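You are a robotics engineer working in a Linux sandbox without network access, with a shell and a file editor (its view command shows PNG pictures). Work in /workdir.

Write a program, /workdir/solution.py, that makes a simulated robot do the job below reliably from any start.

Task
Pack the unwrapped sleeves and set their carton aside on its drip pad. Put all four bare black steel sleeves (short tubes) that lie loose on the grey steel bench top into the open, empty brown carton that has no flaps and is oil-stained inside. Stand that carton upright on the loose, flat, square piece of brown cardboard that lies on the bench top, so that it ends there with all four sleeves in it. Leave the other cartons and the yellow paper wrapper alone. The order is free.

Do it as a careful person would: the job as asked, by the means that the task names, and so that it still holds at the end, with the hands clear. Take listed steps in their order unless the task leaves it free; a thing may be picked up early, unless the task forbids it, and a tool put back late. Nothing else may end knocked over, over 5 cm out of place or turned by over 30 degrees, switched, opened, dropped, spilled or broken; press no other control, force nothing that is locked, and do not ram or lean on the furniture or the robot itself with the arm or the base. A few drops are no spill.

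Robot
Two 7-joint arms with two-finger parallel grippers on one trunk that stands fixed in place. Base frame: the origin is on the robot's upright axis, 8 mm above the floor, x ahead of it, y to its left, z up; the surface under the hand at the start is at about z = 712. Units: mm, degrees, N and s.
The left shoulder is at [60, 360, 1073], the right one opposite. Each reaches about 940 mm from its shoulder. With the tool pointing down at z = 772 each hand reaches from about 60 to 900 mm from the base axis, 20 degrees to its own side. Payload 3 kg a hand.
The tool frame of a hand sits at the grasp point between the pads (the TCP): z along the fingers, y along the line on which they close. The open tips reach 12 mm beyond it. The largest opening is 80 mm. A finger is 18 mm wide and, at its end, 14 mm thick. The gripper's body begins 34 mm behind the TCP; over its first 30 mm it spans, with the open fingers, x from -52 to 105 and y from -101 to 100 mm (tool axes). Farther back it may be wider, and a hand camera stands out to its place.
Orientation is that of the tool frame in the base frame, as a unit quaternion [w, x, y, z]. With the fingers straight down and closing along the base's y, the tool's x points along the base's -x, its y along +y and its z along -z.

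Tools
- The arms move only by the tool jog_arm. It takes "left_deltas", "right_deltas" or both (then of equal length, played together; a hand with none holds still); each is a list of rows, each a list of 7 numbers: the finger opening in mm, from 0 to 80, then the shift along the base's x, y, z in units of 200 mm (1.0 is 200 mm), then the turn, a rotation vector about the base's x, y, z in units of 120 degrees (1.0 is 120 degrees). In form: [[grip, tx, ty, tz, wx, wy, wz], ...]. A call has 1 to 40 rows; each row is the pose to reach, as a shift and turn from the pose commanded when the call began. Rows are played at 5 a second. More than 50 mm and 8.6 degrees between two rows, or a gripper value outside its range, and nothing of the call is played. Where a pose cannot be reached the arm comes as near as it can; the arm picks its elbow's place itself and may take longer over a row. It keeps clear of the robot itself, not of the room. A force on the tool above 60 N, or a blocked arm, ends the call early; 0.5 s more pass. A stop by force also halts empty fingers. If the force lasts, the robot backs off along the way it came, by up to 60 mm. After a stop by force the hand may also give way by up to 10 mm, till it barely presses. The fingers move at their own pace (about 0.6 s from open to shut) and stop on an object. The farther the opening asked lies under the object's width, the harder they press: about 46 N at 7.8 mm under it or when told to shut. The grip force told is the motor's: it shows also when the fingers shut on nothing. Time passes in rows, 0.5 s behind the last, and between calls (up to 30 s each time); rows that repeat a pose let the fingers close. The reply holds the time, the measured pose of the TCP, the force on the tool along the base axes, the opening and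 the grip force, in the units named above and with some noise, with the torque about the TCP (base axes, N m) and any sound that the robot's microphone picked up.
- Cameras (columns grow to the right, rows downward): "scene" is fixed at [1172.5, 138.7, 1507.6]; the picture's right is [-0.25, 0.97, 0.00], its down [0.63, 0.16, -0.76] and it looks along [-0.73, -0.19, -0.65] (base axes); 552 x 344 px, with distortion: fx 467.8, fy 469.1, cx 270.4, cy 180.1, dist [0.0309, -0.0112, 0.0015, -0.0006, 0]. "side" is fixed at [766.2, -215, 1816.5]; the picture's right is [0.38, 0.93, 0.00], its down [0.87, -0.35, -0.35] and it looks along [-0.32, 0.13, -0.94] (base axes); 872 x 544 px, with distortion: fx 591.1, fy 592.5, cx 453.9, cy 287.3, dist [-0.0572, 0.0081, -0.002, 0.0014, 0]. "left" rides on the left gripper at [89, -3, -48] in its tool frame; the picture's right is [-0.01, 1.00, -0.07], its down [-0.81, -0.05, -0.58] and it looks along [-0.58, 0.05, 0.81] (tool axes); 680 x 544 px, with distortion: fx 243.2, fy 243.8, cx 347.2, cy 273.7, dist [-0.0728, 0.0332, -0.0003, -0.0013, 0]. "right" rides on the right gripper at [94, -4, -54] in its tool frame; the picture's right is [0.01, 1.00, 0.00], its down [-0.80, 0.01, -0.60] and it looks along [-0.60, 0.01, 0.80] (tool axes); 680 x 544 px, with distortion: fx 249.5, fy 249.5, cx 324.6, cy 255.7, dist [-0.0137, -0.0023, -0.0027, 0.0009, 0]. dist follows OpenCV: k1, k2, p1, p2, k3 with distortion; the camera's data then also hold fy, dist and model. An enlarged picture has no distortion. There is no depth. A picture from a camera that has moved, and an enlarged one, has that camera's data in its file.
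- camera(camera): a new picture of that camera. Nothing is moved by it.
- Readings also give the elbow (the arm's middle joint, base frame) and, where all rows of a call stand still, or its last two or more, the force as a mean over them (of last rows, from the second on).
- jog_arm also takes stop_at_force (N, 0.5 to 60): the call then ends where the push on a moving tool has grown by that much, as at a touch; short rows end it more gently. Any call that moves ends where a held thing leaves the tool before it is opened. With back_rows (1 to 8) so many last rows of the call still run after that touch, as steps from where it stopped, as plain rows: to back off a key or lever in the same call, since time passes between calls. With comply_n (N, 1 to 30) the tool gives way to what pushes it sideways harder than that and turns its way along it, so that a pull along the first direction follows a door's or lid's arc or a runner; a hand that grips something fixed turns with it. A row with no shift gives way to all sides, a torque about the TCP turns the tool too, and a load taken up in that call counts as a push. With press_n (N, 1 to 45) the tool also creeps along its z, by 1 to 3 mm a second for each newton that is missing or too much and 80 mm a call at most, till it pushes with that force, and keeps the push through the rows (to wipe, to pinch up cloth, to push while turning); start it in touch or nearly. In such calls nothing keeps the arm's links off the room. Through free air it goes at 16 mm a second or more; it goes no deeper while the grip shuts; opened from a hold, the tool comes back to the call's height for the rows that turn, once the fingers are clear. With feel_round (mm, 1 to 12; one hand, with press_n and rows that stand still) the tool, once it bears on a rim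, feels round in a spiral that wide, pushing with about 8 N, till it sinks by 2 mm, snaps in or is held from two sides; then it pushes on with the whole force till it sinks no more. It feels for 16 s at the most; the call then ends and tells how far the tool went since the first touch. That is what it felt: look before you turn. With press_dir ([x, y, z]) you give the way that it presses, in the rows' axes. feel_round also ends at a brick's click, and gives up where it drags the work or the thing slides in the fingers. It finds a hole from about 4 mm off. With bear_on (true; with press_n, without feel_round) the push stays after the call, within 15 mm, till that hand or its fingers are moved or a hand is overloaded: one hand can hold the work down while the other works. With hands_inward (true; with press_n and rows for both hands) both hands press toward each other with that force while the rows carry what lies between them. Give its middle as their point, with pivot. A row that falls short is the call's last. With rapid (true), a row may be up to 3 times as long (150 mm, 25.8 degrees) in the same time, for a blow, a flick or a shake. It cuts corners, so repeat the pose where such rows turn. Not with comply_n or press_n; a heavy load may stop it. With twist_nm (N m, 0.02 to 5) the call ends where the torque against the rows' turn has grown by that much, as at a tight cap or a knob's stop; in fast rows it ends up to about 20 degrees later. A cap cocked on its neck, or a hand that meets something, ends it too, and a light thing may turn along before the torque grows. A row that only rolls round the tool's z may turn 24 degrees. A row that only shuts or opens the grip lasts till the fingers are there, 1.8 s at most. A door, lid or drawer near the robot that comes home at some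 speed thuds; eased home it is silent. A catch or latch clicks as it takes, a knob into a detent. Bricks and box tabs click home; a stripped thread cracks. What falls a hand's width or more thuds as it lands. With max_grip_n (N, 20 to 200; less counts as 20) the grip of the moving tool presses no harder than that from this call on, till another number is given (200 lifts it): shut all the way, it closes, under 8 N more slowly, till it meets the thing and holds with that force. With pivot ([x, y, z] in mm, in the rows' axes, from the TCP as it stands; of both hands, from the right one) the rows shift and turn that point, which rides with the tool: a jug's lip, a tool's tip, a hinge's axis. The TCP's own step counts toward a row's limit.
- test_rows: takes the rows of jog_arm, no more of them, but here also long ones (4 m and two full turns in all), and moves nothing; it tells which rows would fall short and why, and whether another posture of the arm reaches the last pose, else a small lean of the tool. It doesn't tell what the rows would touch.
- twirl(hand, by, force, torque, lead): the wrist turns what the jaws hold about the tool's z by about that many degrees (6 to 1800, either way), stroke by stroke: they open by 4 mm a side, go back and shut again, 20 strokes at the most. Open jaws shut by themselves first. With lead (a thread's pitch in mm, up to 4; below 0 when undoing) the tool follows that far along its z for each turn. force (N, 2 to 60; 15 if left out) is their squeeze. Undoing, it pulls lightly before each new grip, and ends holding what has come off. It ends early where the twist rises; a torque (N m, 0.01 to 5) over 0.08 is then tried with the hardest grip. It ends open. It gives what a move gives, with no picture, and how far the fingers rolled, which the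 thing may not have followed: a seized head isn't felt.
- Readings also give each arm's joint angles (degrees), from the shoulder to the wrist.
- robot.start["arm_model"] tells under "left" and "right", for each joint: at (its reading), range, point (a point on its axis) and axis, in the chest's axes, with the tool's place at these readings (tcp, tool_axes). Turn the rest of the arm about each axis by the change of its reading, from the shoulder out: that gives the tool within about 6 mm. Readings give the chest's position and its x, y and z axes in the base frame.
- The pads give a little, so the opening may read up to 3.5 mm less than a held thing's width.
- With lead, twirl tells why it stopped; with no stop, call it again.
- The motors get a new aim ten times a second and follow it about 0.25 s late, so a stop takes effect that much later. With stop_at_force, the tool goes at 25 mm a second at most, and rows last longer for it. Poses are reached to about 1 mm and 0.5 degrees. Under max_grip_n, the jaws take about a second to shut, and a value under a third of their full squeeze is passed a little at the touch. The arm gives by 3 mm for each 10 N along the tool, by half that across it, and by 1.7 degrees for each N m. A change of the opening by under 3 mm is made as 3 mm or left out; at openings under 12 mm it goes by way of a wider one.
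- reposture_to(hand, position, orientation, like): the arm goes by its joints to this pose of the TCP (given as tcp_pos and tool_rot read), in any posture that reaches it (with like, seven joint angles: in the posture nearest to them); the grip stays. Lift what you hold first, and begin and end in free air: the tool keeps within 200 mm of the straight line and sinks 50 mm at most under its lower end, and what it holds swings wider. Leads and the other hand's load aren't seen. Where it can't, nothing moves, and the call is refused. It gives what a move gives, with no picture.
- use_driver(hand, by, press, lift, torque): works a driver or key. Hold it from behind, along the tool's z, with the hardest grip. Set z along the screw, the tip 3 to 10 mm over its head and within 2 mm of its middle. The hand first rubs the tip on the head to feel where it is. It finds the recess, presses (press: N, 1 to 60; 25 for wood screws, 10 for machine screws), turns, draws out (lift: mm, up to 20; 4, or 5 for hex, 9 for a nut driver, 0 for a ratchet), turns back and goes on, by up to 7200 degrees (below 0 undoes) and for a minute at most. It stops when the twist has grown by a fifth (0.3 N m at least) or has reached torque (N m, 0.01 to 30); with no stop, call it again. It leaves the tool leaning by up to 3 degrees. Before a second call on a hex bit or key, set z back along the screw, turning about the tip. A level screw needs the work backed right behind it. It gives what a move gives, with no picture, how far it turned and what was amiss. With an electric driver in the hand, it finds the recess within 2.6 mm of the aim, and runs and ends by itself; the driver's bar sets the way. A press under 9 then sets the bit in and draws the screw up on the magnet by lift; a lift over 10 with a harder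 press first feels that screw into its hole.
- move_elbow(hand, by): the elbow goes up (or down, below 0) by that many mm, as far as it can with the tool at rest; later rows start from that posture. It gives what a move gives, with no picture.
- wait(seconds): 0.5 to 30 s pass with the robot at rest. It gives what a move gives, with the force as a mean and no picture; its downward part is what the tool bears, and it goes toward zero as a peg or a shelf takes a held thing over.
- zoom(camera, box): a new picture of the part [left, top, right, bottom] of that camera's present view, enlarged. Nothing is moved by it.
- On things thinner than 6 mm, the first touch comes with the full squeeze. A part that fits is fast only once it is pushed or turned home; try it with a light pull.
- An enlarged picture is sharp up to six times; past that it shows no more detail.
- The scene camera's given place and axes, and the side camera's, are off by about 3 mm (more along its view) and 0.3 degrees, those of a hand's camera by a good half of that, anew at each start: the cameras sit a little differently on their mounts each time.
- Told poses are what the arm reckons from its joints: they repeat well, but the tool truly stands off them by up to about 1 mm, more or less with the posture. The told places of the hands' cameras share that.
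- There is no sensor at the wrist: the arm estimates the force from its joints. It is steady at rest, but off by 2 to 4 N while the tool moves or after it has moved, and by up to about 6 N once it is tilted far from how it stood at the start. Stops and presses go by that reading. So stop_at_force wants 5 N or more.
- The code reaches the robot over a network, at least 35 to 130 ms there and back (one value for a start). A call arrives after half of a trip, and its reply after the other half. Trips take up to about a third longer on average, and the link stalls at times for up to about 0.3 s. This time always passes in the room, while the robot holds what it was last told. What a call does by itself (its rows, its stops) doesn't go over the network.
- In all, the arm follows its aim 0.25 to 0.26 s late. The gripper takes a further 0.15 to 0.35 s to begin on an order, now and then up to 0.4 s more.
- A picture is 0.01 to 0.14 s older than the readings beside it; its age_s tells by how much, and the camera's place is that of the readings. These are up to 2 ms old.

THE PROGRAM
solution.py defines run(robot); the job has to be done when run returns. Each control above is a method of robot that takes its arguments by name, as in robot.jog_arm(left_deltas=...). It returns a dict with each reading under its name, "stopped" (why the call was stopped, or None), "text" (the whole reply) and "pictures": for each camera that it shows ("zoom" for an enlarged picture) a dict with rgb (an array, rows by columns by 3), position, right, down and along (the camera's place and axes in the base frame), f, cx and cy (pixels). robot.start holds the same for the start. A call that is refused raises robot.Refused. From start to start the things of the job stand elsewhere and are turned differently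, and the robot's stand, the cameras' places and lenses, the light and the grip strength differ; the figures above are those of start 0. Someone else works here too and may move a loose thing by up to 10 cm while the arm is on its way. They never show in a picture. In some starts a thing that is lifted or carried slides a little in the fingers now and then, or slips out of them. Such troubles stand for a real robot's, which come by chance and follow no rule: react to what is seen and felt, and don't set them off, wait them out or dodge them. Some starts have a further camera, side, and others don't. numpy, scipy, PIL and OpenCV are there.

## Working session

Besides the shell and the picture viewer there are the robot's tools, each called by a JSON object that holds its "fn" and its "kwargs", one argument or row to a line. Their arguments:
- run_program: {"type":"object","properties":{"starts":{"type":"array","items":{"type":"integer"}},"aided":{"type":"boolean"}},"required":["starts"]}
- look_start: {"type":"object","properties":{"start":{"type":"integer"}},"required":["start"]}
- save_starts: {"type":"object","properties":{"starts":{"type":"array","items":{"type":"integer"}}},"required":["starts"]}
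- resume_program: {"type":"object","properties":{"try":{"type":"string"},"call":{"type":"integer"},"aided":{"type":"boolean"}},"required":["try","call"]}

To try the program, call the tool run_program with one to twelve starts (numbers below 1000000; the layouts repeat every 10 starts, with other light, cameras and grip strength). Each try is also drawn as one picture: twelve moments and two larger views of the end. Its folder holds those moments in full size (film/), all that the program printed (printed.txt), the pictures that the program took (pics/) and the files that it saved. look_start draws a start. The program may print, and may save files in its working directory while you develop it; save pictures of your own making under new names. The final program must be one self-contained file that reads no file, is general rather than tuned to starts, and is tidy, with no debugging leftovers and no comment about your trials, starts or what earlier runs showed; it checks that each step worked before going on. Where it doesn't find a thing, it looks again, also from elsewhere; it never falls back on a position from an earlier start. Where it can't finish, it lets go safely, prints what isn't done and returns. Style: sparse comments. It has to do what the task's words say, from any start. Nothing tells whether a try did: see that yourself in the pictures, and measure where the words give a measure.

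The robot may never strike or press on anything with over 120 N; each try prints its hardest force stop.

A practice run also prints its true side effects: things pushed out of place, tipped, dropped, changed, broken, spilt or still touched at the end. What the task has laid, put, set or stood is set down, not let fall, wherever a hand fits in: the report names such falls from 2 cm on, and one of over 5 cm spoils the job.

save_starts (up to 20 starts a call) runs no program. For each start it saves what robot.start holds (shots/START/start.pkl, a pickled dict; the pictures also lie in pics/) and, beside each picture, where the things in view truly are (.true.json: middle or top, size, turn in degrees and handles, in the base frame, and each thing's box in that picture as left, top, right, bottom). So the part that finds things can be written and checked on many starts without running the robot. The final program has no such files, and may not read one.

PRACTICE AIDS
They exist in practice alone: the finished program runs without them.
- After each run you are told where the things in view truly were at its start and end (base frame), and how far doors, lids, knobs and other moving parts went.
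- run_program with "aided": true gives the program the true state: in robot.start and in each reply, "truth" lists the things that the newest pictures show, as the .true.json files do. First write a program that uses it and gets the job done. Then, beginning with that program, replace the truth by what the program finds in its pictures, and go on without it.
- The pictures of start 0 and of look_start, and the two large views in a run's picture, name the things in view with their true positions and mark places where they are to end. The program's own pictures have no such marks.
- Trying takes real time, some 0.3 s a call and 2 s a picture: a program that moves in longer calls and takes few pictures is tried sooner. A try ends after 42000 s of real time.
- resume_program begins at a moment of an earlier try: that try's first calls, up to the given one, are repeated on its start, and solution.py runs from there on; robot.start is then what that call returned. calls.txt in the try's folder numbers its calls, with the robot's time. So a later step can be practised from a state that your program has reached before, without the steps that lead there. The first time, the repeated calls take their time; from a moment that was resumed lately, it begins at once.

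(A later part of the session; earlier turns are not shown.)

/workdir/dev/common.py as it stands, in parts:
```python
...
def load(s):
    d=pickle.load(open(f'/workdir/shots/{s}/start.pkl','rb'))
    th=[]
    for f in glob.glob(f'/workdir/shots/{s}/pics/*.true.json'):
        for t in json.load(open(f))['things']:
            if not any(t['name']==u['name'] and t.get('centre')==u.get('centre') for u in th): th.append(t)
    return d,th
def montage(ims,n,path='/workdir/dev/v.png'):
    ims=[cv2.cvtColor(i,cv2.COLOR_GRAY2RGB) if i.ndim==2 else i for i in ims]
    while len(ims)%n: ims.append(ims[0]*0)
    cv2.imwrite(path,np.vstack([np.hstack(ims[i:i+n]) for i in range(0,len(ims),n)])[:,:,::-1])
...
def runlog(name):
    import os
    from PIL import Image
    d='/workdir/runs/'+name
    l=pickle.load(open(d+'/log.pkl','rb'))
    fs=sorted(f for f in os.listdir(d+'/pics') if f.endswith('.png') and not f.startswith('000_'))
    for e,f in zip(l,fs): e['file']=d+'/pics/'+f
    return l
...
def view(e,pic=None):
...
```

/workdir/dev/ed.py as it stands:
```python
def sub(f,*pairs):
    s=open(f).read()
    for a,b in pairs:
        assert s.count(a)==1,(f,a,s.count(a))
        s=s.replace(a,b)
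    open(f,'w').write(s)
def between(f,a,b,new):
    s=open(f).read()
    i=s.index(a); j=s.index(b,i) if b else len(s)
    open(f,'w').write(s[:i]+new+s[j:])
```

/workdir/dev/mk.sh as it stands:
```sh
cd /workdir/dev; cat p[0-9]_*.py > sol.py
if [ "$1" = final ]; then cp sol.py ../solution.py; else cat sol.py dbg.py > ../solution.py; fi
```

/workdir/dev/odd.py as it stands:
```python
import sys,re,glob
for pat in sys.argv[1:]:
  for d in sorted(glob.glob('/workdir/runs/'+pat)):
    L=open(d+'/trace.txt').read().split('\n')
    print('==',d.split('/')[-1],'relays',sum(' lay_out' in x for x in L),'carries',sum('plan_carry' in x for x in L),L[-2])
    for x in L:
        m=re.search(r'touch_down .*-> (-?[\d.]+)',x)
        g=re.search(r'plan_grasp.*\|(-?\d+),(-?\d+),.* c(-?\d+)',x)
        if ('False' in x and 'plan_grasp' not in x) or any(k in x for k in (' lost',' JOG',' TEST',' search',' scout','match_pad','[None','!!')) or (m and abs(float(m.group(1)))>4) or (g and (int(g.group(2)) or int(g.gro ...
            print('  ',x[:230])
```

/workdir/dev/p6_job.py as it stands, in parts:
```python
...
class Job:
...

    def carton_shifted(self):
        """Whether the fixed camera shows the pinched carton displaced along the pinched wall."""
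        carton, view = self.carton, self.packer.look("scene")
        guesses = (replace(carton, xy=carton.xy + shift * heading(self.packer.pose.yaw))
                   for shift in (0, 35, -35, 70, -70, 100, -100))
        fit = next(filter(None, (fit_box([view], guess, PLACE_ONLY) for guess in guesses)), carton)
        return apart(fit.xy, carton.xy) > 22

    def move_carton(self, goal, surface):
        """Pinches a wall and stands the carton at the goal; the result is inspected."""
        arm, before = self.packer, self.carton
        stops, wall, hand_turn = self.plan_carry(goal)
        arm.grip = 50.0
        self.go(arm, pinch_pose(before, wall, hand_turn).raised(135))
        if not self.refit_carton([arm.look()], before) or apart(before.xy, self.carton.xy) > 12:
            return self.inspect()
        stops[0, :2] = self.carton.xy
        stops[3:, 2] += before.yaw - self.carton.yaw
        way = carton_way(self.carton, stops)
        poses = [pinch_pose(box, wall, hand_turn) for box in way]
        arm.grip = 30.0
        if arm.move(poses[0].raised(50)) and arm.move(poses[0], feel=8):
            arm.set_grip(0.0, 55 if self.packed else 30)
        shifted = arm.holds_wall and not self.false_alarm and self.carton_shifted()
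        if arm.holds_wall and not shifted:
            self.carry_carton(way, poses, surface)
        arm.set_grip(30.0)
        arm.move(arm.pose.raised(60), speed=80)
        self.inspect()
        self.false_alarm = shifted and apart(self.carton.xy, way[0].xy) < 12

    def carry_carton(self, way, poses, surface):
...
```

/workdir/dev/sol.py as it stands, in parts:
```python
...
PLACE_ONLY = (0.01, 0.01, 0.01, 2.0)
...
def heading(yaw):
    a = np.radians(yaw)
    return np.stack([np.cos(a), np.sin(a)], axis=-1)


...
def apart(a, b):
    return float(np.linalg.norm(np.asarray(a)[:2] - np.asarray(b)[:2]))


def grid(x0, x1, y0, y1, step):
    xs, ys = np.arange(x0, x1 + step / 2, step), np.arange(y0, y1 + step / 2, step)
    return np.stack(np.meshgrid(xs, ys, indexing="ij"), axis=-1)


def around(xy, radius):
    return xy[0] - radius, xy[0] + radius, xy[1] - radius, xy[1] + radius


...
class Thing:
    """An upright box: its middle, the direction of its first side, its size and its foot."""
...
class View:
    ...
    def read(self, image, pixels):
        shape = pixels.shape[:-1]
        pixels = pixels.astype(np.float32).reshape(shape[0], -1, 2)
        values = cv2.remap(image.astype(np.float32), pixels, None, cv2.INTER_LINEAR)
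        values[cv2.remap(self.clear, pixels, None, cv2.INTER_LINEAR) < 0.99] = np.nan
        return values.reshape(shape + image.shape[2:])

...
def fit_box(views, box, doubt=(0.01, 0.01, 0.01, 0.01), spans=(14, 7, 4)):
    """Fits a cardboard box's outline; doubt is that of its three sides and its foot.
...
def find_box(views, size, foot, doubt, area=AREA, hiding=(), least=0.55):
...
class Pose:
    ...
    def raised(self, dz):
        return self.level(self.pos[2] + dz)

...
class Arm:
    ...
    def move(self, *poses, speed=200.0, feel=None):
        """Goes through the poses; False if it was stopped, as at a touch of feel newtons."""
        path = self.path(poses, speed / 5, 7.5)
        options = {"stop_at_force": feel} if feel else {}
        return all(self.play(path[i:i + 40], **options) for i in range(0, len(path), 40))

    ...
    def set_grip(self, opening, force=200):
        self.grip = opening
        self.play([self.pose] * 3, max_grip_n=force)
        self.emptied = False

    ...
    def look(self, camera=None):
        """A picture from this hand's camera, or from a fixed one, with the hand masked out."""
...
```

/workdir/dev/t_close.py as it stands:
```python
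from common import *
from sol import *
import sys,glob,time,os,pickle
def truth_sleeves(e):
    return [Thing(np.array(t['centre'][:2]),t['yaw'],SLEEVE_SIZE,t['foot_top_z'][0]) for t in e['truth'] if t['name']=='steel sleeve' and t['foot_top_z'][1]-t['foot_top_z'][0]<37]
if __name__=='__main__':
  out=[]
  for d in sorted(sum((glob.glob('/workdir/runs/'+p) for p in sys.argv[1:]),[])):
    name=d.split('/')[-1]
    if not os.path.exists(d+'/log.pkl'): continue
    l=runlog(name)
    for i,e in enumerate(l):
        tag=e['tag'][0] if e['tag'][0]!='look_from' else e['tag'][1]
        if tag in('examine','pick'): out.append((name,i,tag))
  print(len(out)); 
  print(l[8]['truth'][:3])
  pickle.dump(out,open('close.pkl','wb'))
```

View /workdir/runs/019_start107/film.png

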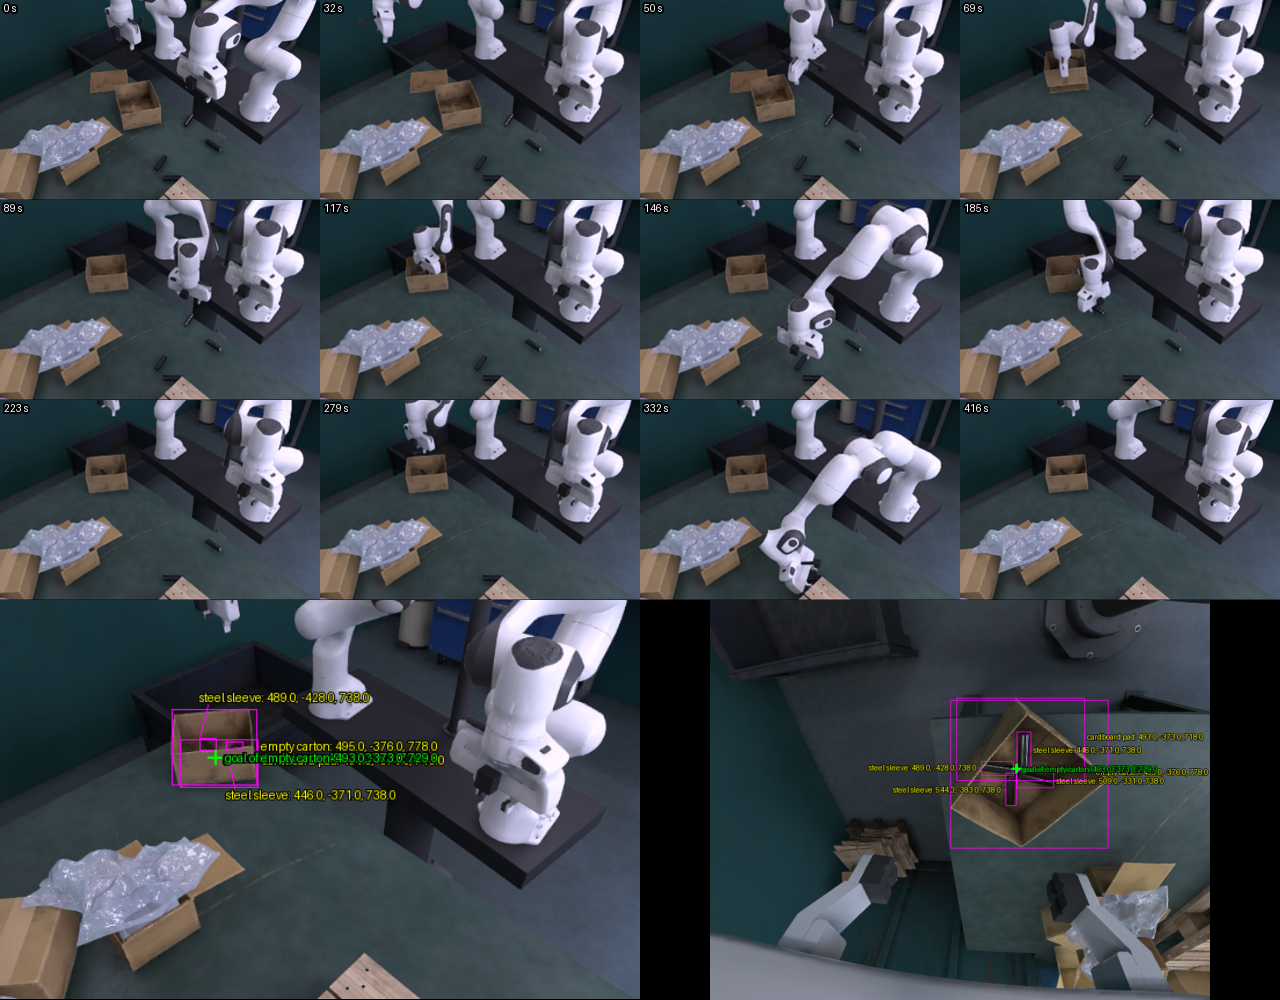

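```bash
cd /workdir && cp solution.py dev/good_019.py && cat > solution.py <<'E'
def run(robot):
    s=robot.start
    print(s['stopped'], {k:s[k] for k in s if k.startswith('right_') and 'elbow' not in k})
    r=robot.camera(camera='right')
    print([t for t in r['truth'] if t['name'] in ('empty carton',)])
E
```

```text
(no output)
```

{"fn": "resume_program", "kwargs": {
  "try": "019_start107",
  "call": 19,
  "aided": true
}}

```text
start 107: the program ran to its end; ended at 39 s after 1 calls; force stops 1, the hardest at 60 N; side effects: empty carton is still touched; picture: runs/020_start107/film.png
truly, at the start (base frame, mm): steel sleeve middle [375.0, 369.0, 727.0], turned 97.0 degrees; empty carton middle [512.0, -47.0, 773.0], turned 156.0 degrees; steel sleeve middle [628.0, 287.0, 727.0], turned 21.0 degrees; steel sleeve middle [355.0, 181.0, 727.0], turned -161.0 degrees; steel sleeve middle [639.0, 378.0, 727.0], turned -40.0 degrees; cardboard pad middle [493.0, -372.0, 718.0], turned -31.0 degrees; flapped carton near flap middle [770.0, 28.0, 809.0], turned to 186.0 degrees (shut 0.0, open 186.0)
truly, at the end (base frame, mm): steel sleeve middle [375.0, 369.0, 727.0], turned 97.0 degrees; empty carton middle [503.0, -110.0, 773.0], turned 157.0 degrees; steel sleeve middle [628.0, 287.0, 727.0], turned 21.0 degrees; steel sleeve middle [355.0, 181.0, 727.0], turned -161.0 degrees; steel sleeve middle [639.0, 378.0, 727.0], turned -40.0 degrees; cardboard pad middle [493.0, -372.0, 718.0], turned -31.0 degrees; flapped carton near flap middle [770.0, 28.0, 809.0], turned to 186.0 degrees (shut 0.0, open 186.0)
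truly, parts that move: flapped carton near flap turns from 0 (shut) to 186 (open) degrees: 186 at the start, 186 to 186 on the way, 186 at the end; flapped carton left flap turns from 0 (shut) to 130 (open) degrees: 130 at the start, 130 to 130 on the way, 130 at the end; flapped carton right flap turns from 0 (shut) to 178 (open) degrees: 178 at the start, 178 to 178 on the way, 178 at the end
stopped in row 2 (right hand): the force on the tool passed its limit at 60 N (the readings are from after the stop); the commanded pose is now the measured one {'right_tcp_pos': [422.8, -8.7, 842.0], 'right_tool_rot': [0.002, -0.548, 0.836, -0.005], 'right_wrist_force': [-0.7, 1.0, 3.1], 'right_ft_torque': [-0.11, -0.19, 0.06], 'right_finger_gap': 29.8, 'right_gripper_force': 0.1, 'right_joint angles': [31.2, 16.7, 12.1, 136.4, -8.9, 27.3, -15.8]}
[{'name': 'empty carton', 'centre': [503.0, -110.0, 773.0], 'size': [198.0, 228.0, 115.0], 'yaw': 157.0, 'tilt': 0, 'foot_top_z': [715.0, 830.0]}]
```

{"fn": "resume_program", "kwargs": {
  "try": "019_start107",
  "call": 20,
  "aided": true
}}

```text
start 107: the program ran to its end; ended at 40 s after 1 calls; force stops 2, the hardest at 60 N; side effects: empty carton is still touched; picture: runs/021_start107/film.png
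truly, at the start (base frame, mm): steel sleeve middle [375.0, 369.0, 727.0], turned 97.0 degrees; empty carton middle [512.0, -47.0, 773.0], turned 156.0 degrees; steel sleeve middle [628.0, 287.0, 727.0], turned 21.0 degrees; steel sleeve middle [355.0, 181.0, 727.0], turned -161.0 degrees; steel sleeve middle [639.0, 378.0, 727.0], turned -40.0 degrees; cardboard pad middle [493.0, -372.0, 718.0], turned -31.0 degrees; flapped carton near flap middle [770.0, 28.0, 809.0], turned to 186.0 degrees (shut 0.0, open 186.0)
truly, at the end (base frame, mm): steel sleeve middle [375.0, 369.0, 727.0], turned 97.0 degrees; empty carton middle [503.0, -110.0, 773.0], turned 157.0 degrees; steel sleeve middle [628.0, 287.0, 727.0], turned 21.0 degrees; steel sleeve middle [355.0, 181.0, 727.0], turned -161.0 degrees; steel sleeve middle [639.0, 378.0, 727.0], turned -40.0 degrees; cardboard pad middle [493.0, -372.0, 718.0], turned -31.0 degrees; flapped carton near flap middle [770.0, 28.0, 809.0], turned to 186.0 degrees (shut 0.0, open 186.0)
truly, parts that move: flapped carton near flap turns from 0 (shut) to 186 (open) degrees: 186 at the start, 186 to 186 on the way, 186 at the end
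stopped in row 1 (right hand): the force on the tool passed its limit at 60 N (the readings are from after the stop); the commanded pose is now the measured one {'right_tcp_pos': [422.7, -8.7, 842.1], 'right_tool_rot': [0.002, -0.549, 0.836, -0.004], 'right_wrist_force': [-0.4, 1.6, 1.2], 'right_mean force': [-1.48, -0.91, 9.07], 'right_ft_torque': [-0.2, -0.15, 0.1], 'right_finger_gap': 30.1, 'right_gripper_force': 0.0, 'right_joint angles': [31.1, 16.7, 12.2, 136.4, -8.6, 27.4, -16.1]}
[{'name': 'empty carton', 'centre': [503.0, -110.0, 773.0], 'size': [198.0, 228.0, 115.0], 'yaw': 157.0, 'tilt': 0, 'foot_top_z': [715.0, 830.0]}]
```

```bash
cd /workdir && cat > solution.py <<'E'
import pickle
def run(robot):
    s=robot.start
    r=robot.camera(camera='right')
    print(s['right_tcp_pos'],[t['centre'] for t in r['truth'] if t['name'] in ('empty carton',)])
    pickle.dump((s['right_tcp_pos'],s['right_tool_rot'],s['right_finger_gap'],r['pictures']['right']),open('p.pkl','wb'))
E
```

```text
(no output)
```

{"fn": "resume_program", "kwargs": {
  "try": "019_start107",
  "call": 18,
  "aided": true
}}

```text
start 107: the program ran to its end; ended at 37 s after 1 calls; force stops 0; side effects: none; picture: runs/022_start107/film.png
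truly, at the start (base frame, mm): steel sleeve middle [375.0, 369.0, 727.0], turned 97.0 degrees; empty carton middle [512.0, -47.0, 773.0], turned 156.0 degrees; steel sleeve middle [628.0, 287.0, 727.0], turned 21.0 degrees; steel sleeve middle [355.0, 181.0, 727.0], turned -161.0 degrees; steel sleeve middle [639.0, 378.0, 727.0], turned -40.0 degrees; cardboard pad middle [493.0, -372.0, 718.0], turned -31.0 degrees; flapped carton near flap middle [770.0, 28.0, 809.0], turned to 186.0 degrees (shut 0.0, open 186.0)
truly, at the end (base frame, mm): steel sleeve middle [375.0, 369.0, 727.0], turned 97.0 degrees; empty carton middle [504.0, -109.0, 773.0], turned 157.0 degrees; steel sleeve middle [628.0, 287.0, 727.0], turned 21.0 degrees; steel sleeve middle [355.0, 181.0, 727.0], turned -161.0 degrees; steel sleeve middle [639.0, 378.0, 727.0], turned -40.0 degrees; cardboard pad middle [493.0, -372.0, 718.0], turned -31.0 degrees; flapped carton near flap middle [770.0, 28.0, 809.0], turned to 186.0 degrees (shut 0.0, open 186.0)
truly, parts that move: flapped carton near flap turns from 0 (shut) to 186 (open) degrees: 186 at the start, 186 to 186 on the way, 186 at the end; flapped carton left flap turns from 0 (shut) to 130 (open) degrees: 130 at the start, 130 to 130 on the way, 130 at the end; flapped carton right flap turns from 0 (shut) to 178 (open) degrees: 178 at the start, 178 to 178 on the way, 178 at the end
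[421.6, -9.0, 859.1] [[504.0, -109.0, 773.0]]
```

{"fn": "resume_program", "kwargs": {
  "try": "016_start76",
  "call": 18,
  "aided": true
}}

```text
start 76: the program ran to its end; ended at 36 s after 1 calls; force stops 0; side effects: none; picture: runs/023_start76/film.png
truly, at the start (base frame, mm): steel sleeve middle [404.0, 179.0, 736.0], turned -170.0 degrees; empty carton middle [558.0, -43.0, 781.0], turned -49.0 degrees; steel sleeve middle [701.0, 361.0, 736.0], turned 125.0 degrees; steel sleeve middle [650.0, 240.0, 736.0], turned 145.0 degrees; steel sleeve middle [530.0, 476.0, 736.0], turned -96.0 degrees; cardboard pad middle [598.0, -367.0, 726.0], turned 26.0 degrees; flapped carton near flap middle [801.0, 8.0, 817.0], turned to 186.0 degrees (shut 0.0, open 186.0); flapped carton right flap middle [952.0, -107.0, 830.0], turned to 178.0 degrees (shut 0.0, open 178.0)
truly, at the end (base frame, mm): steel sleeve middle [404.0, 179.0, 736.0], turned -170.0 degrees; empty carton middle [559.0, 15.0, 781.0], turned -49.0 degrees; steel sleeve middle [701.0, 361.0, 736.0], turned 125.0 degrees; steel sleeve middle [650.0, 240.0, 736.0], turned 145.0 degrees; steel sleeve middle [530.0, 476.0, 736.0], turned -96.0 degrees; cardboard pad middle [598.0, -367.0, 726.0], turned 26.0 degrees; flapped carton near flap middle [801.0, 8.0, 817.0], turned to 186.0 degrees (shut 0.0, open 186.0)
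truly, parts that move: flapped carton near flap turns from 0 (shut) to 186 (open) degrees: 186 at the start, 186 to 186 on the way, 186 at the end; flapped carton right flap turns from 0 (shut) to 178 (open) degrees: 178 at the start, 178 to 178 on the way, 178 at the end; flapped carton left flap turns from 0 (shut) to 130 (open) degrees: 130 at the start, 130 to 130 on the way, 130 at the end
[496.6, 33.8, 865.6] [[559.0, 15.0, 781.0]]
```

```bash
cd /workdir && cp dev/good_019.py solution.py
```

```text
(no output)
```

```bash
cd /workdir/dev && python - <<'E'
from t_close import *
ims=[]
for name,old,new,yaw,foot in (('022_start107',(512,-47),(504,-109),157,715),('023_start76',(558,-43),(559,15),-49,723.5)):
    pos,q,gap,pic=pickle.load(open(f'/workdir/runs/{name}/p.pkl','rb'))
    e=dict(pos=np.array(pos),rot=Rotation.from_quat([*q[1:],q[0]]).as_matrix(),gap=gap,pic=pic); v=view(e)
    for xy in (old,new,np.add(new,(4,-3))):
        g=Thing(np.array(xy,float),yaw,(195.5,225.5,113.),foot)
        f=fit_box([v],g,PLACE_ONLY); b=f or find_box([v],g.size,g.foot,PLACE_ONLY,around(g.xy,330))
        print(name,xy,f and (f.xy,round(f.yaw)),b and (b.xy,round(b.yaw)))
    ims.append(pic['rgb'])
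montage(ims,2)
E
```

```text
022_start107 (512, -47) None (array([525.42, -94.08]), 67)
022_start107 (504, -109) (array([ 505.49, -102.5 ]), 157) (array([ 505.49, -102.5 ]), 157)
022_start107 [ 508 -112] (array([ 505.49, -102.53]), 157) (array([ 505.49, -102.53]), 157)
023_start76 (558, -43) (array([578.04, -17.31]), -46) (array([578.04, -17.31]), -46)
023_start76 (559, 15) (array([554.48,  13.21]), -49) (array([554.48,  13.21]), -49)
023_start76 [563  12] (array([554.54,  13.23]), -49) (array([554.54,  13.23]), -49)
```

View /workdir/dev/v.png

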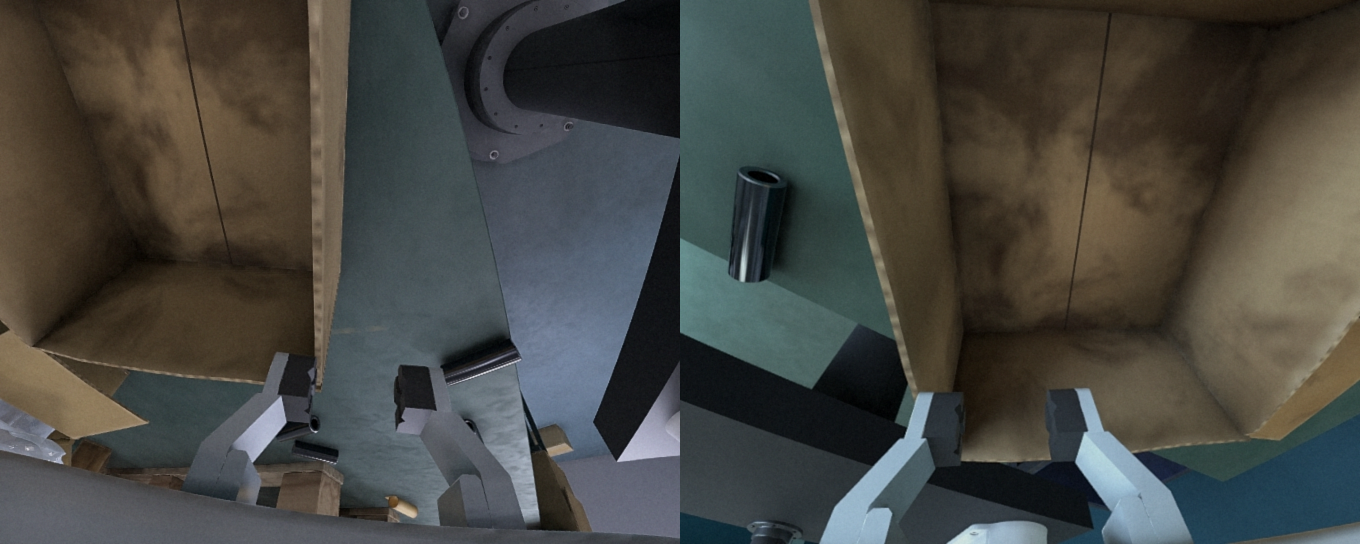

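```bash
cd /workdir/dev && python - <<'E'
from ed import *
between('p6_job.py','    def carton_shifted(','    def move_carton(','''    def carton_shifted(self):
        """Whether the fixed camera shows the carton displaced; unheeded once after a false alarm."""
        if self.false_alarm:
            return False
        carton, view = self.carton, self.packer.look("scene")
        shifts = sorted(grid(-90, 90, -90, 90, 30).reshape(-1, 2), key=np.linalg.norm)
        fits = (fit_box([view], replace(carton, xy=carton.xy + shift), PLACE_ONLY) for shift in shifts)
        return apart(next(filter(None, fits), carton).xy, carton.xy) > 22

''')
between('p6_job.py','        if arm.move(poses[0].raised(50)) and','        arm.move(arm.pose.raised(60), speed=80)','''        shifted = not arm.move(poses[0].raised(50)) or self.carton_shifted()
        if not shifted and arm.move(poses[0], speed=15, feel=8):
            arm.set_grip(0.0, 55 if self.packed else 30)
            shifted = self.carton_shifted()
            if arm.holds_wall and not shifted:
                self.carry_carton(way, poses, surface)
            arm.set_grip(30.0)
''')
E
sh mk.sh; cat > t_shift.py <<'E'
from t_close import *
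import types
rng=np.random.default_rng(0); Z=[];D=[];T=[]
for d in sorted(glob.glob('/workdir/runs/01[01678]_*')):
    name=d.split('/')[-1]; l=runlog(name)
    for i,e in enumerate(l):
        if e['camera']=='scene':
            v=view(e); c=Thing(**e['carton']); f=fit_box([v],c,PLACE_ONLY)
            Z.append(round(apart(f.xy,c.xy)) if f else -1)
            for k in range(4):
                s=rng.uniform(40,100)*heading(rng.uniform(0,360)); t=time.time()
                j=types.SimpleNamespace(false_alarm=False,carton=replace(c,xy=c.xy+s),packer=types.SimpleNamespace(look=lambda n:v))
                D.append(Job.carton_shifted(j)); T.append(time.time()-t)
                if not D[-1]: print(name,i,s)
print(Z,np.mean(D),len(D),max(T))
E
python t_shift.py
```

```text
011_start64 11 [-27.27 -51.1 ]
011_start64 11 [ 48.57 -18.49]
011_start64 11 [48.8 38.1]
011_start64 11 [ 69.74 -34.36]
011_start68 7 [48.2  -8.37]
011_start68 7 [ 78.14 -40.73]
016_start70 7 [ 54.36 -34.52]
016_start70 7 [ 18.78 -38.22]
016_start70 7 [ 31.21 -56.93]
016_start70 7 [-26.86  30.44]
[10, 5, 3, 3, 8, 8, 3, 2, -1, 0, 5, 9, -1, 7, 0, 3, 0, 2, -1, 2, 9, 11, 11, 5, 8, 3, -1, 7, -1, 6, 5, 7, 11, 6, 4, 6] 0.9305555555555556 144 0.8674373626708984
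```

{"fn": "run_program", "kwargs": {
  "starts": [107,76,61,35],
  "aided": true
}}

```text
start 107: the program ran to its end; ended at 394 s after 183 calls; force stops 0; side effects: none; picture: runs/024_start107/film.png
truly, at the start (base frame, mm): steel sleeve middle [375.0, 369.0, 727.0], turned 97.0 degrees; empty carton middle [512.0, -47.0, 773.0], turned 156.0 degrees; steel sleeve middle [628.0, 287.0, 727.0], turned 21.0 degrees; steel sleeve middle [355.0, 181.0, 727.0], turned -161.0 degrees; steel sleeve middle [639.0, 378.0, 727.0], turned -40.0 degrees; cardboard pad middle [493.0, -372.0, 718.0], turned -31.0 degrees; flapped carton near flap middle [770.0, 28.0, 809.0], turned to 186.0 degrees (shut 0.0, open 186.0)
truly, at the end (base frame, mm): steel sleeve middle [442.0, -366.0, 738.0], turned -171.0 degrees; empty carton middle [492.0, -372.0, 778.0], turned -121.0 degrees; steel sleeve middle [504.0, -321.0, 738.0], turned -96.0 degrees; steel sleeve middle [540.0, -378.0, 738.0], turned -171.0 degrees; steel sleeve middle [477.0, -417.0, 738.0], turned -101.0 degrees; cardboard pad middle [494.0, -371.0, 718.0], turned -31.0 degrees
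truly, parts that move: flapped carton near flap turns from 0 (shut) to 186 (open) degrees: 186 at the start, 186 to 186 on the way, 186 at the end; flapped carton left flap turns from 0 (shut) to 130 (open) degrees: 130 at the start, 130 to 130 on the way, 130 at the end; flapped carton right flap turns from 0 (shut) to 178 (open) degrees: 178 at the start, 178 to 178 on the way, 178 at the end
Done: the carton stands on its pad with all four sleeves in it.

start 76: the program ran to its end; ended at 393 s after 183 calls; force stops 0; side effects: none; picture: runs/024_start76/film.png
truly, at the start (base frame, mm): steel sleeve middle [404.0, 179.0, 736.0], turned -170.0 degrees; empty carton middle [558.0, -43.0, 781.0], turned -49.0 degrees; steel sleeve middle [701.0, 361.0, 736.0], turned 125.0 degrees; steel sleeve middle [650.0, 240.0, 736.0], turned 145.0 degrees; steel sleeve middle [530.0, 476.0, 736.0], turned -96.0 degrees; cardboard pad middle [598.0, -367.0, 726.0], turned 26.0 degrees; flapped carton near flap middle [801.0, 8.0, 817.0], turned to 186.0 degrees (shut 0.0, open 186.0); flapped carton right flap middle [952.0, -107.0, 830.0], turned to 178.0 degrees (shut 0.0, open 178.0)
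truly, at the end (base frame, mm): steel sleeve middle [601.0, -419.0, 747.0], turned 91.0 degrees; empty carton middle [599.0, -369.0, 786.0], turned -64.0 degrees; steel sleeve middle [582.0, -325.0, 747.0], turned 143.0 degrees; steel sleeve middle [638.0, -337.0, 747.0], turned 67.0 degrees; steel sleeve middle [547.0, -371.0, 747.0], turned 167.0 degrees; cardboard pad middle [598.0, -367.0, 726.0], turned 26.0 degrees
truly, parts that move: flapped carton near flap turns from 0 (shut) to 186 (open) degrees: 186 at the start, 186 to 186 on the way, 186 at the end; flapped carton right flap turns from 0 (shut) to 178 (open) degrees: 178 at the start, 178 to 178 on the way, 178 at the end; flapped carton left flap turns from 0 (shut) to 130 (open) degrees: 130 at the start, 130 to 130 on the way, 130 at the end
Done: the carton stands on its pad with all four sleeves in it.

start 61: the program ran to its end; ended at 411 s after 183 calls; force stops 0; side effects: none; picture: runs/024_start61/film.png
truly, at the start (base frame, mm): steel sleeve middle [580.0, 196.0, 739.0], turned 1.0 degrees; empty carton middle [592.0, -12.0, 785.0], turned 112.0 degrees; steel sleeve middle [458.0, 370.0, 739.0], turned -123.0 degrees; steel sleeve middle [726.0, 361.0, 739.0], turned 147.0 degrees; steel sleeve middle [570.0, 431.0, 739.0], turned -175.0 degrees; cardboard pad middle [690.0, -348.0, 730.0], turned 176.0 degrees; flapped carton near flap middle [825.0, 0.0, 821.0], turned to 186.0 degrees (shut 0.0, open 186.0); flapped carton right flap middle [972.0, -119.0, 834.0], turned to 178.0 degrees (shut 0.0, open 178.0); crumpled plastic bag middle [980.0, -17.0, 849.0]
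truly, at the end (base frame, mm): steel sleeve middle [643.0, -332.0, 750.0], turned 138.0 degrees; empty carton middle [690.0, -345.0, 790.0], turned 89.0 degrees; steel sleeve middle [737.0, -356.0, 750.0], turned 138.0 degrees; steel sleeve middle [691.0, -292.0, 750.0], turned 62.0 degrees; steel sleeve middle [695.0, -395.0, 750.0], turned 89.0 degrees; cardboard pad middle [693.0, -344.0, 730.0], turned 178.0 degrees
truly, parts that move: flapped carton near flap turns from 0 (shut) to 186 (open) degrees: 186 at the start, 186 to 186 on the way, 186 at the end; flapped carton right flap turns from 0 (shut) to 178 (open) degrees: 178 at the start, 178 to 178 on the way, 178 at the end; flapped carton left flap turns from 0 (shut) to 130 (open) degrees: 130 at the start, 130 to 130 on the way, 130 at the end
Done: the carton stands on its pad with all four sleeves in it.

start 35: the program ran to its end; ended at 353 s after 161 calls; force stops 0; side effects: none; picture: runs/024_start35/film.png
truly, at the start (base frame, mm): steel sleeve middle [399.0, -128.0, 722.0], turned 89.0 degrees; empty carton middle [598.0, -148.0, 768.0], turned -18.0 degrees; steel sleeve middle [540.0, 370.0, 722.0], turned -149.0 degrees; steel sleeve middle [554.0, 241.0, 722.0], turned -84.0 degrees; steel sleeve middle [654.0, 85.0, 722.0], turned 148.0 degrees; cardboard pad middle [583.0, -419.0, 713.0], turned 164.0 degrees; flapped carton near flap middle [789.0, -130.0, 804.0], turned to 186.0 degrees (shut 0.0, open 186.0); flapped carton right flap middle [916.0, -271.0, 817.0], turned to 178.0 degrees (shut 0.0, open 178.0)
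truly, at the end (base frame, mm): steel sleeve middle [623.0, -455.0, 734.0], turned -56.0 degrees; empty carton middle [584.0, -417.0, 773.0], turned 74.0 degrees; steel sleeve middle [541.0, -393.0, 734.0], turned 124.0 degrees; steel sleeve middle [567.0, -467.0, 734.0], turned -106.0 degrees; steel sleeve middle [599.0, -371.0, 734.0], turned -86.0 degrees; cardboard pad middle [583.0, -419.0, 713.0], turned 164.0 degrees
truly, parts that move: flapped carton near flap turns from 0 (shut) to 186 (open) degrees: 186 at the start, 186 to 186 on the way, 186 at the end; flapped carton right flap turns from 0 (shut) to 178 (open) degrees: 178 at the start, 178 to 178 on the way, 178 at the end; flapped carton left flap turns from 0 (shut) to 130 (open) degrees: 130 at the start, 130 to 130 on the way, 130 at the end
Done: the carton stands on its pad with all four sleeves in it.
```

```bash
cd /workdir/dev && python odd.py '024*' | grep -v "carton_shifted\|scout\|plan_grasp"; for d in ../runs/024*; do echo $d; grep "carton_shifted  ->\|inspect" $d/trace.txt | cut -c1-60 | tr '\n' ';'; echo; done
```

```text
== 024_start107 relays 3 carries 1 cpu 51
== 024_start35 relays 2 carries 1 cpu 48
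== 024_start61 relays 3 carries 1 cpu 50
== 024_start76 relays 3 carries 1 cpu 52
../runs/024_start107
37 carton_shifted  -> False ;43 carton_shifted  -> False ;66 inspect  -> None [<492,-373,240 z723> [194.63 222.66 115.;391 inspect  -> None [<493,-372,240 z722> [194.63 222.66 115;
../runs/024_start35
40 carton_shifted  -> False ;47 carton_shifted  -> False ;70 inspect  -> None [<584,-417,253 z716> [197.76 224.90 111.;350 inspect  -> None [<585,-418,253 z717> [197.76 224.90 111;
../runs/024_start61
38 carton_shifted  -> False ;46 carton_shifted  -> False ;72 inspect  -> None [<688,-349,86 z736> [197.87 226.51 112.0;407 inspect  -> None [<691,-345,89 z734> [197.87 226.51 112.;
../runs/024_start76
38 carton_shifted  -> False ;45 carton_shifted  -> False ;68 inspect  -> None [<599,-370,115 z729> [194.57 225.81 114.;389 inspect  -> None [<599,-367,115 z730> [194.57 225.81 114;
```

```bash
cd /workdir/dev && sh mk.sh final && wc -l /workdir/solution.py && python3 -c "import ast;ast.parse(open('/workdir/solution.py').read())" && grep -n "truth\|open(\|imwrite\|\.save\|pickle" /workdir/solution.py
```

```text
1358 /workdir/solution.py
```

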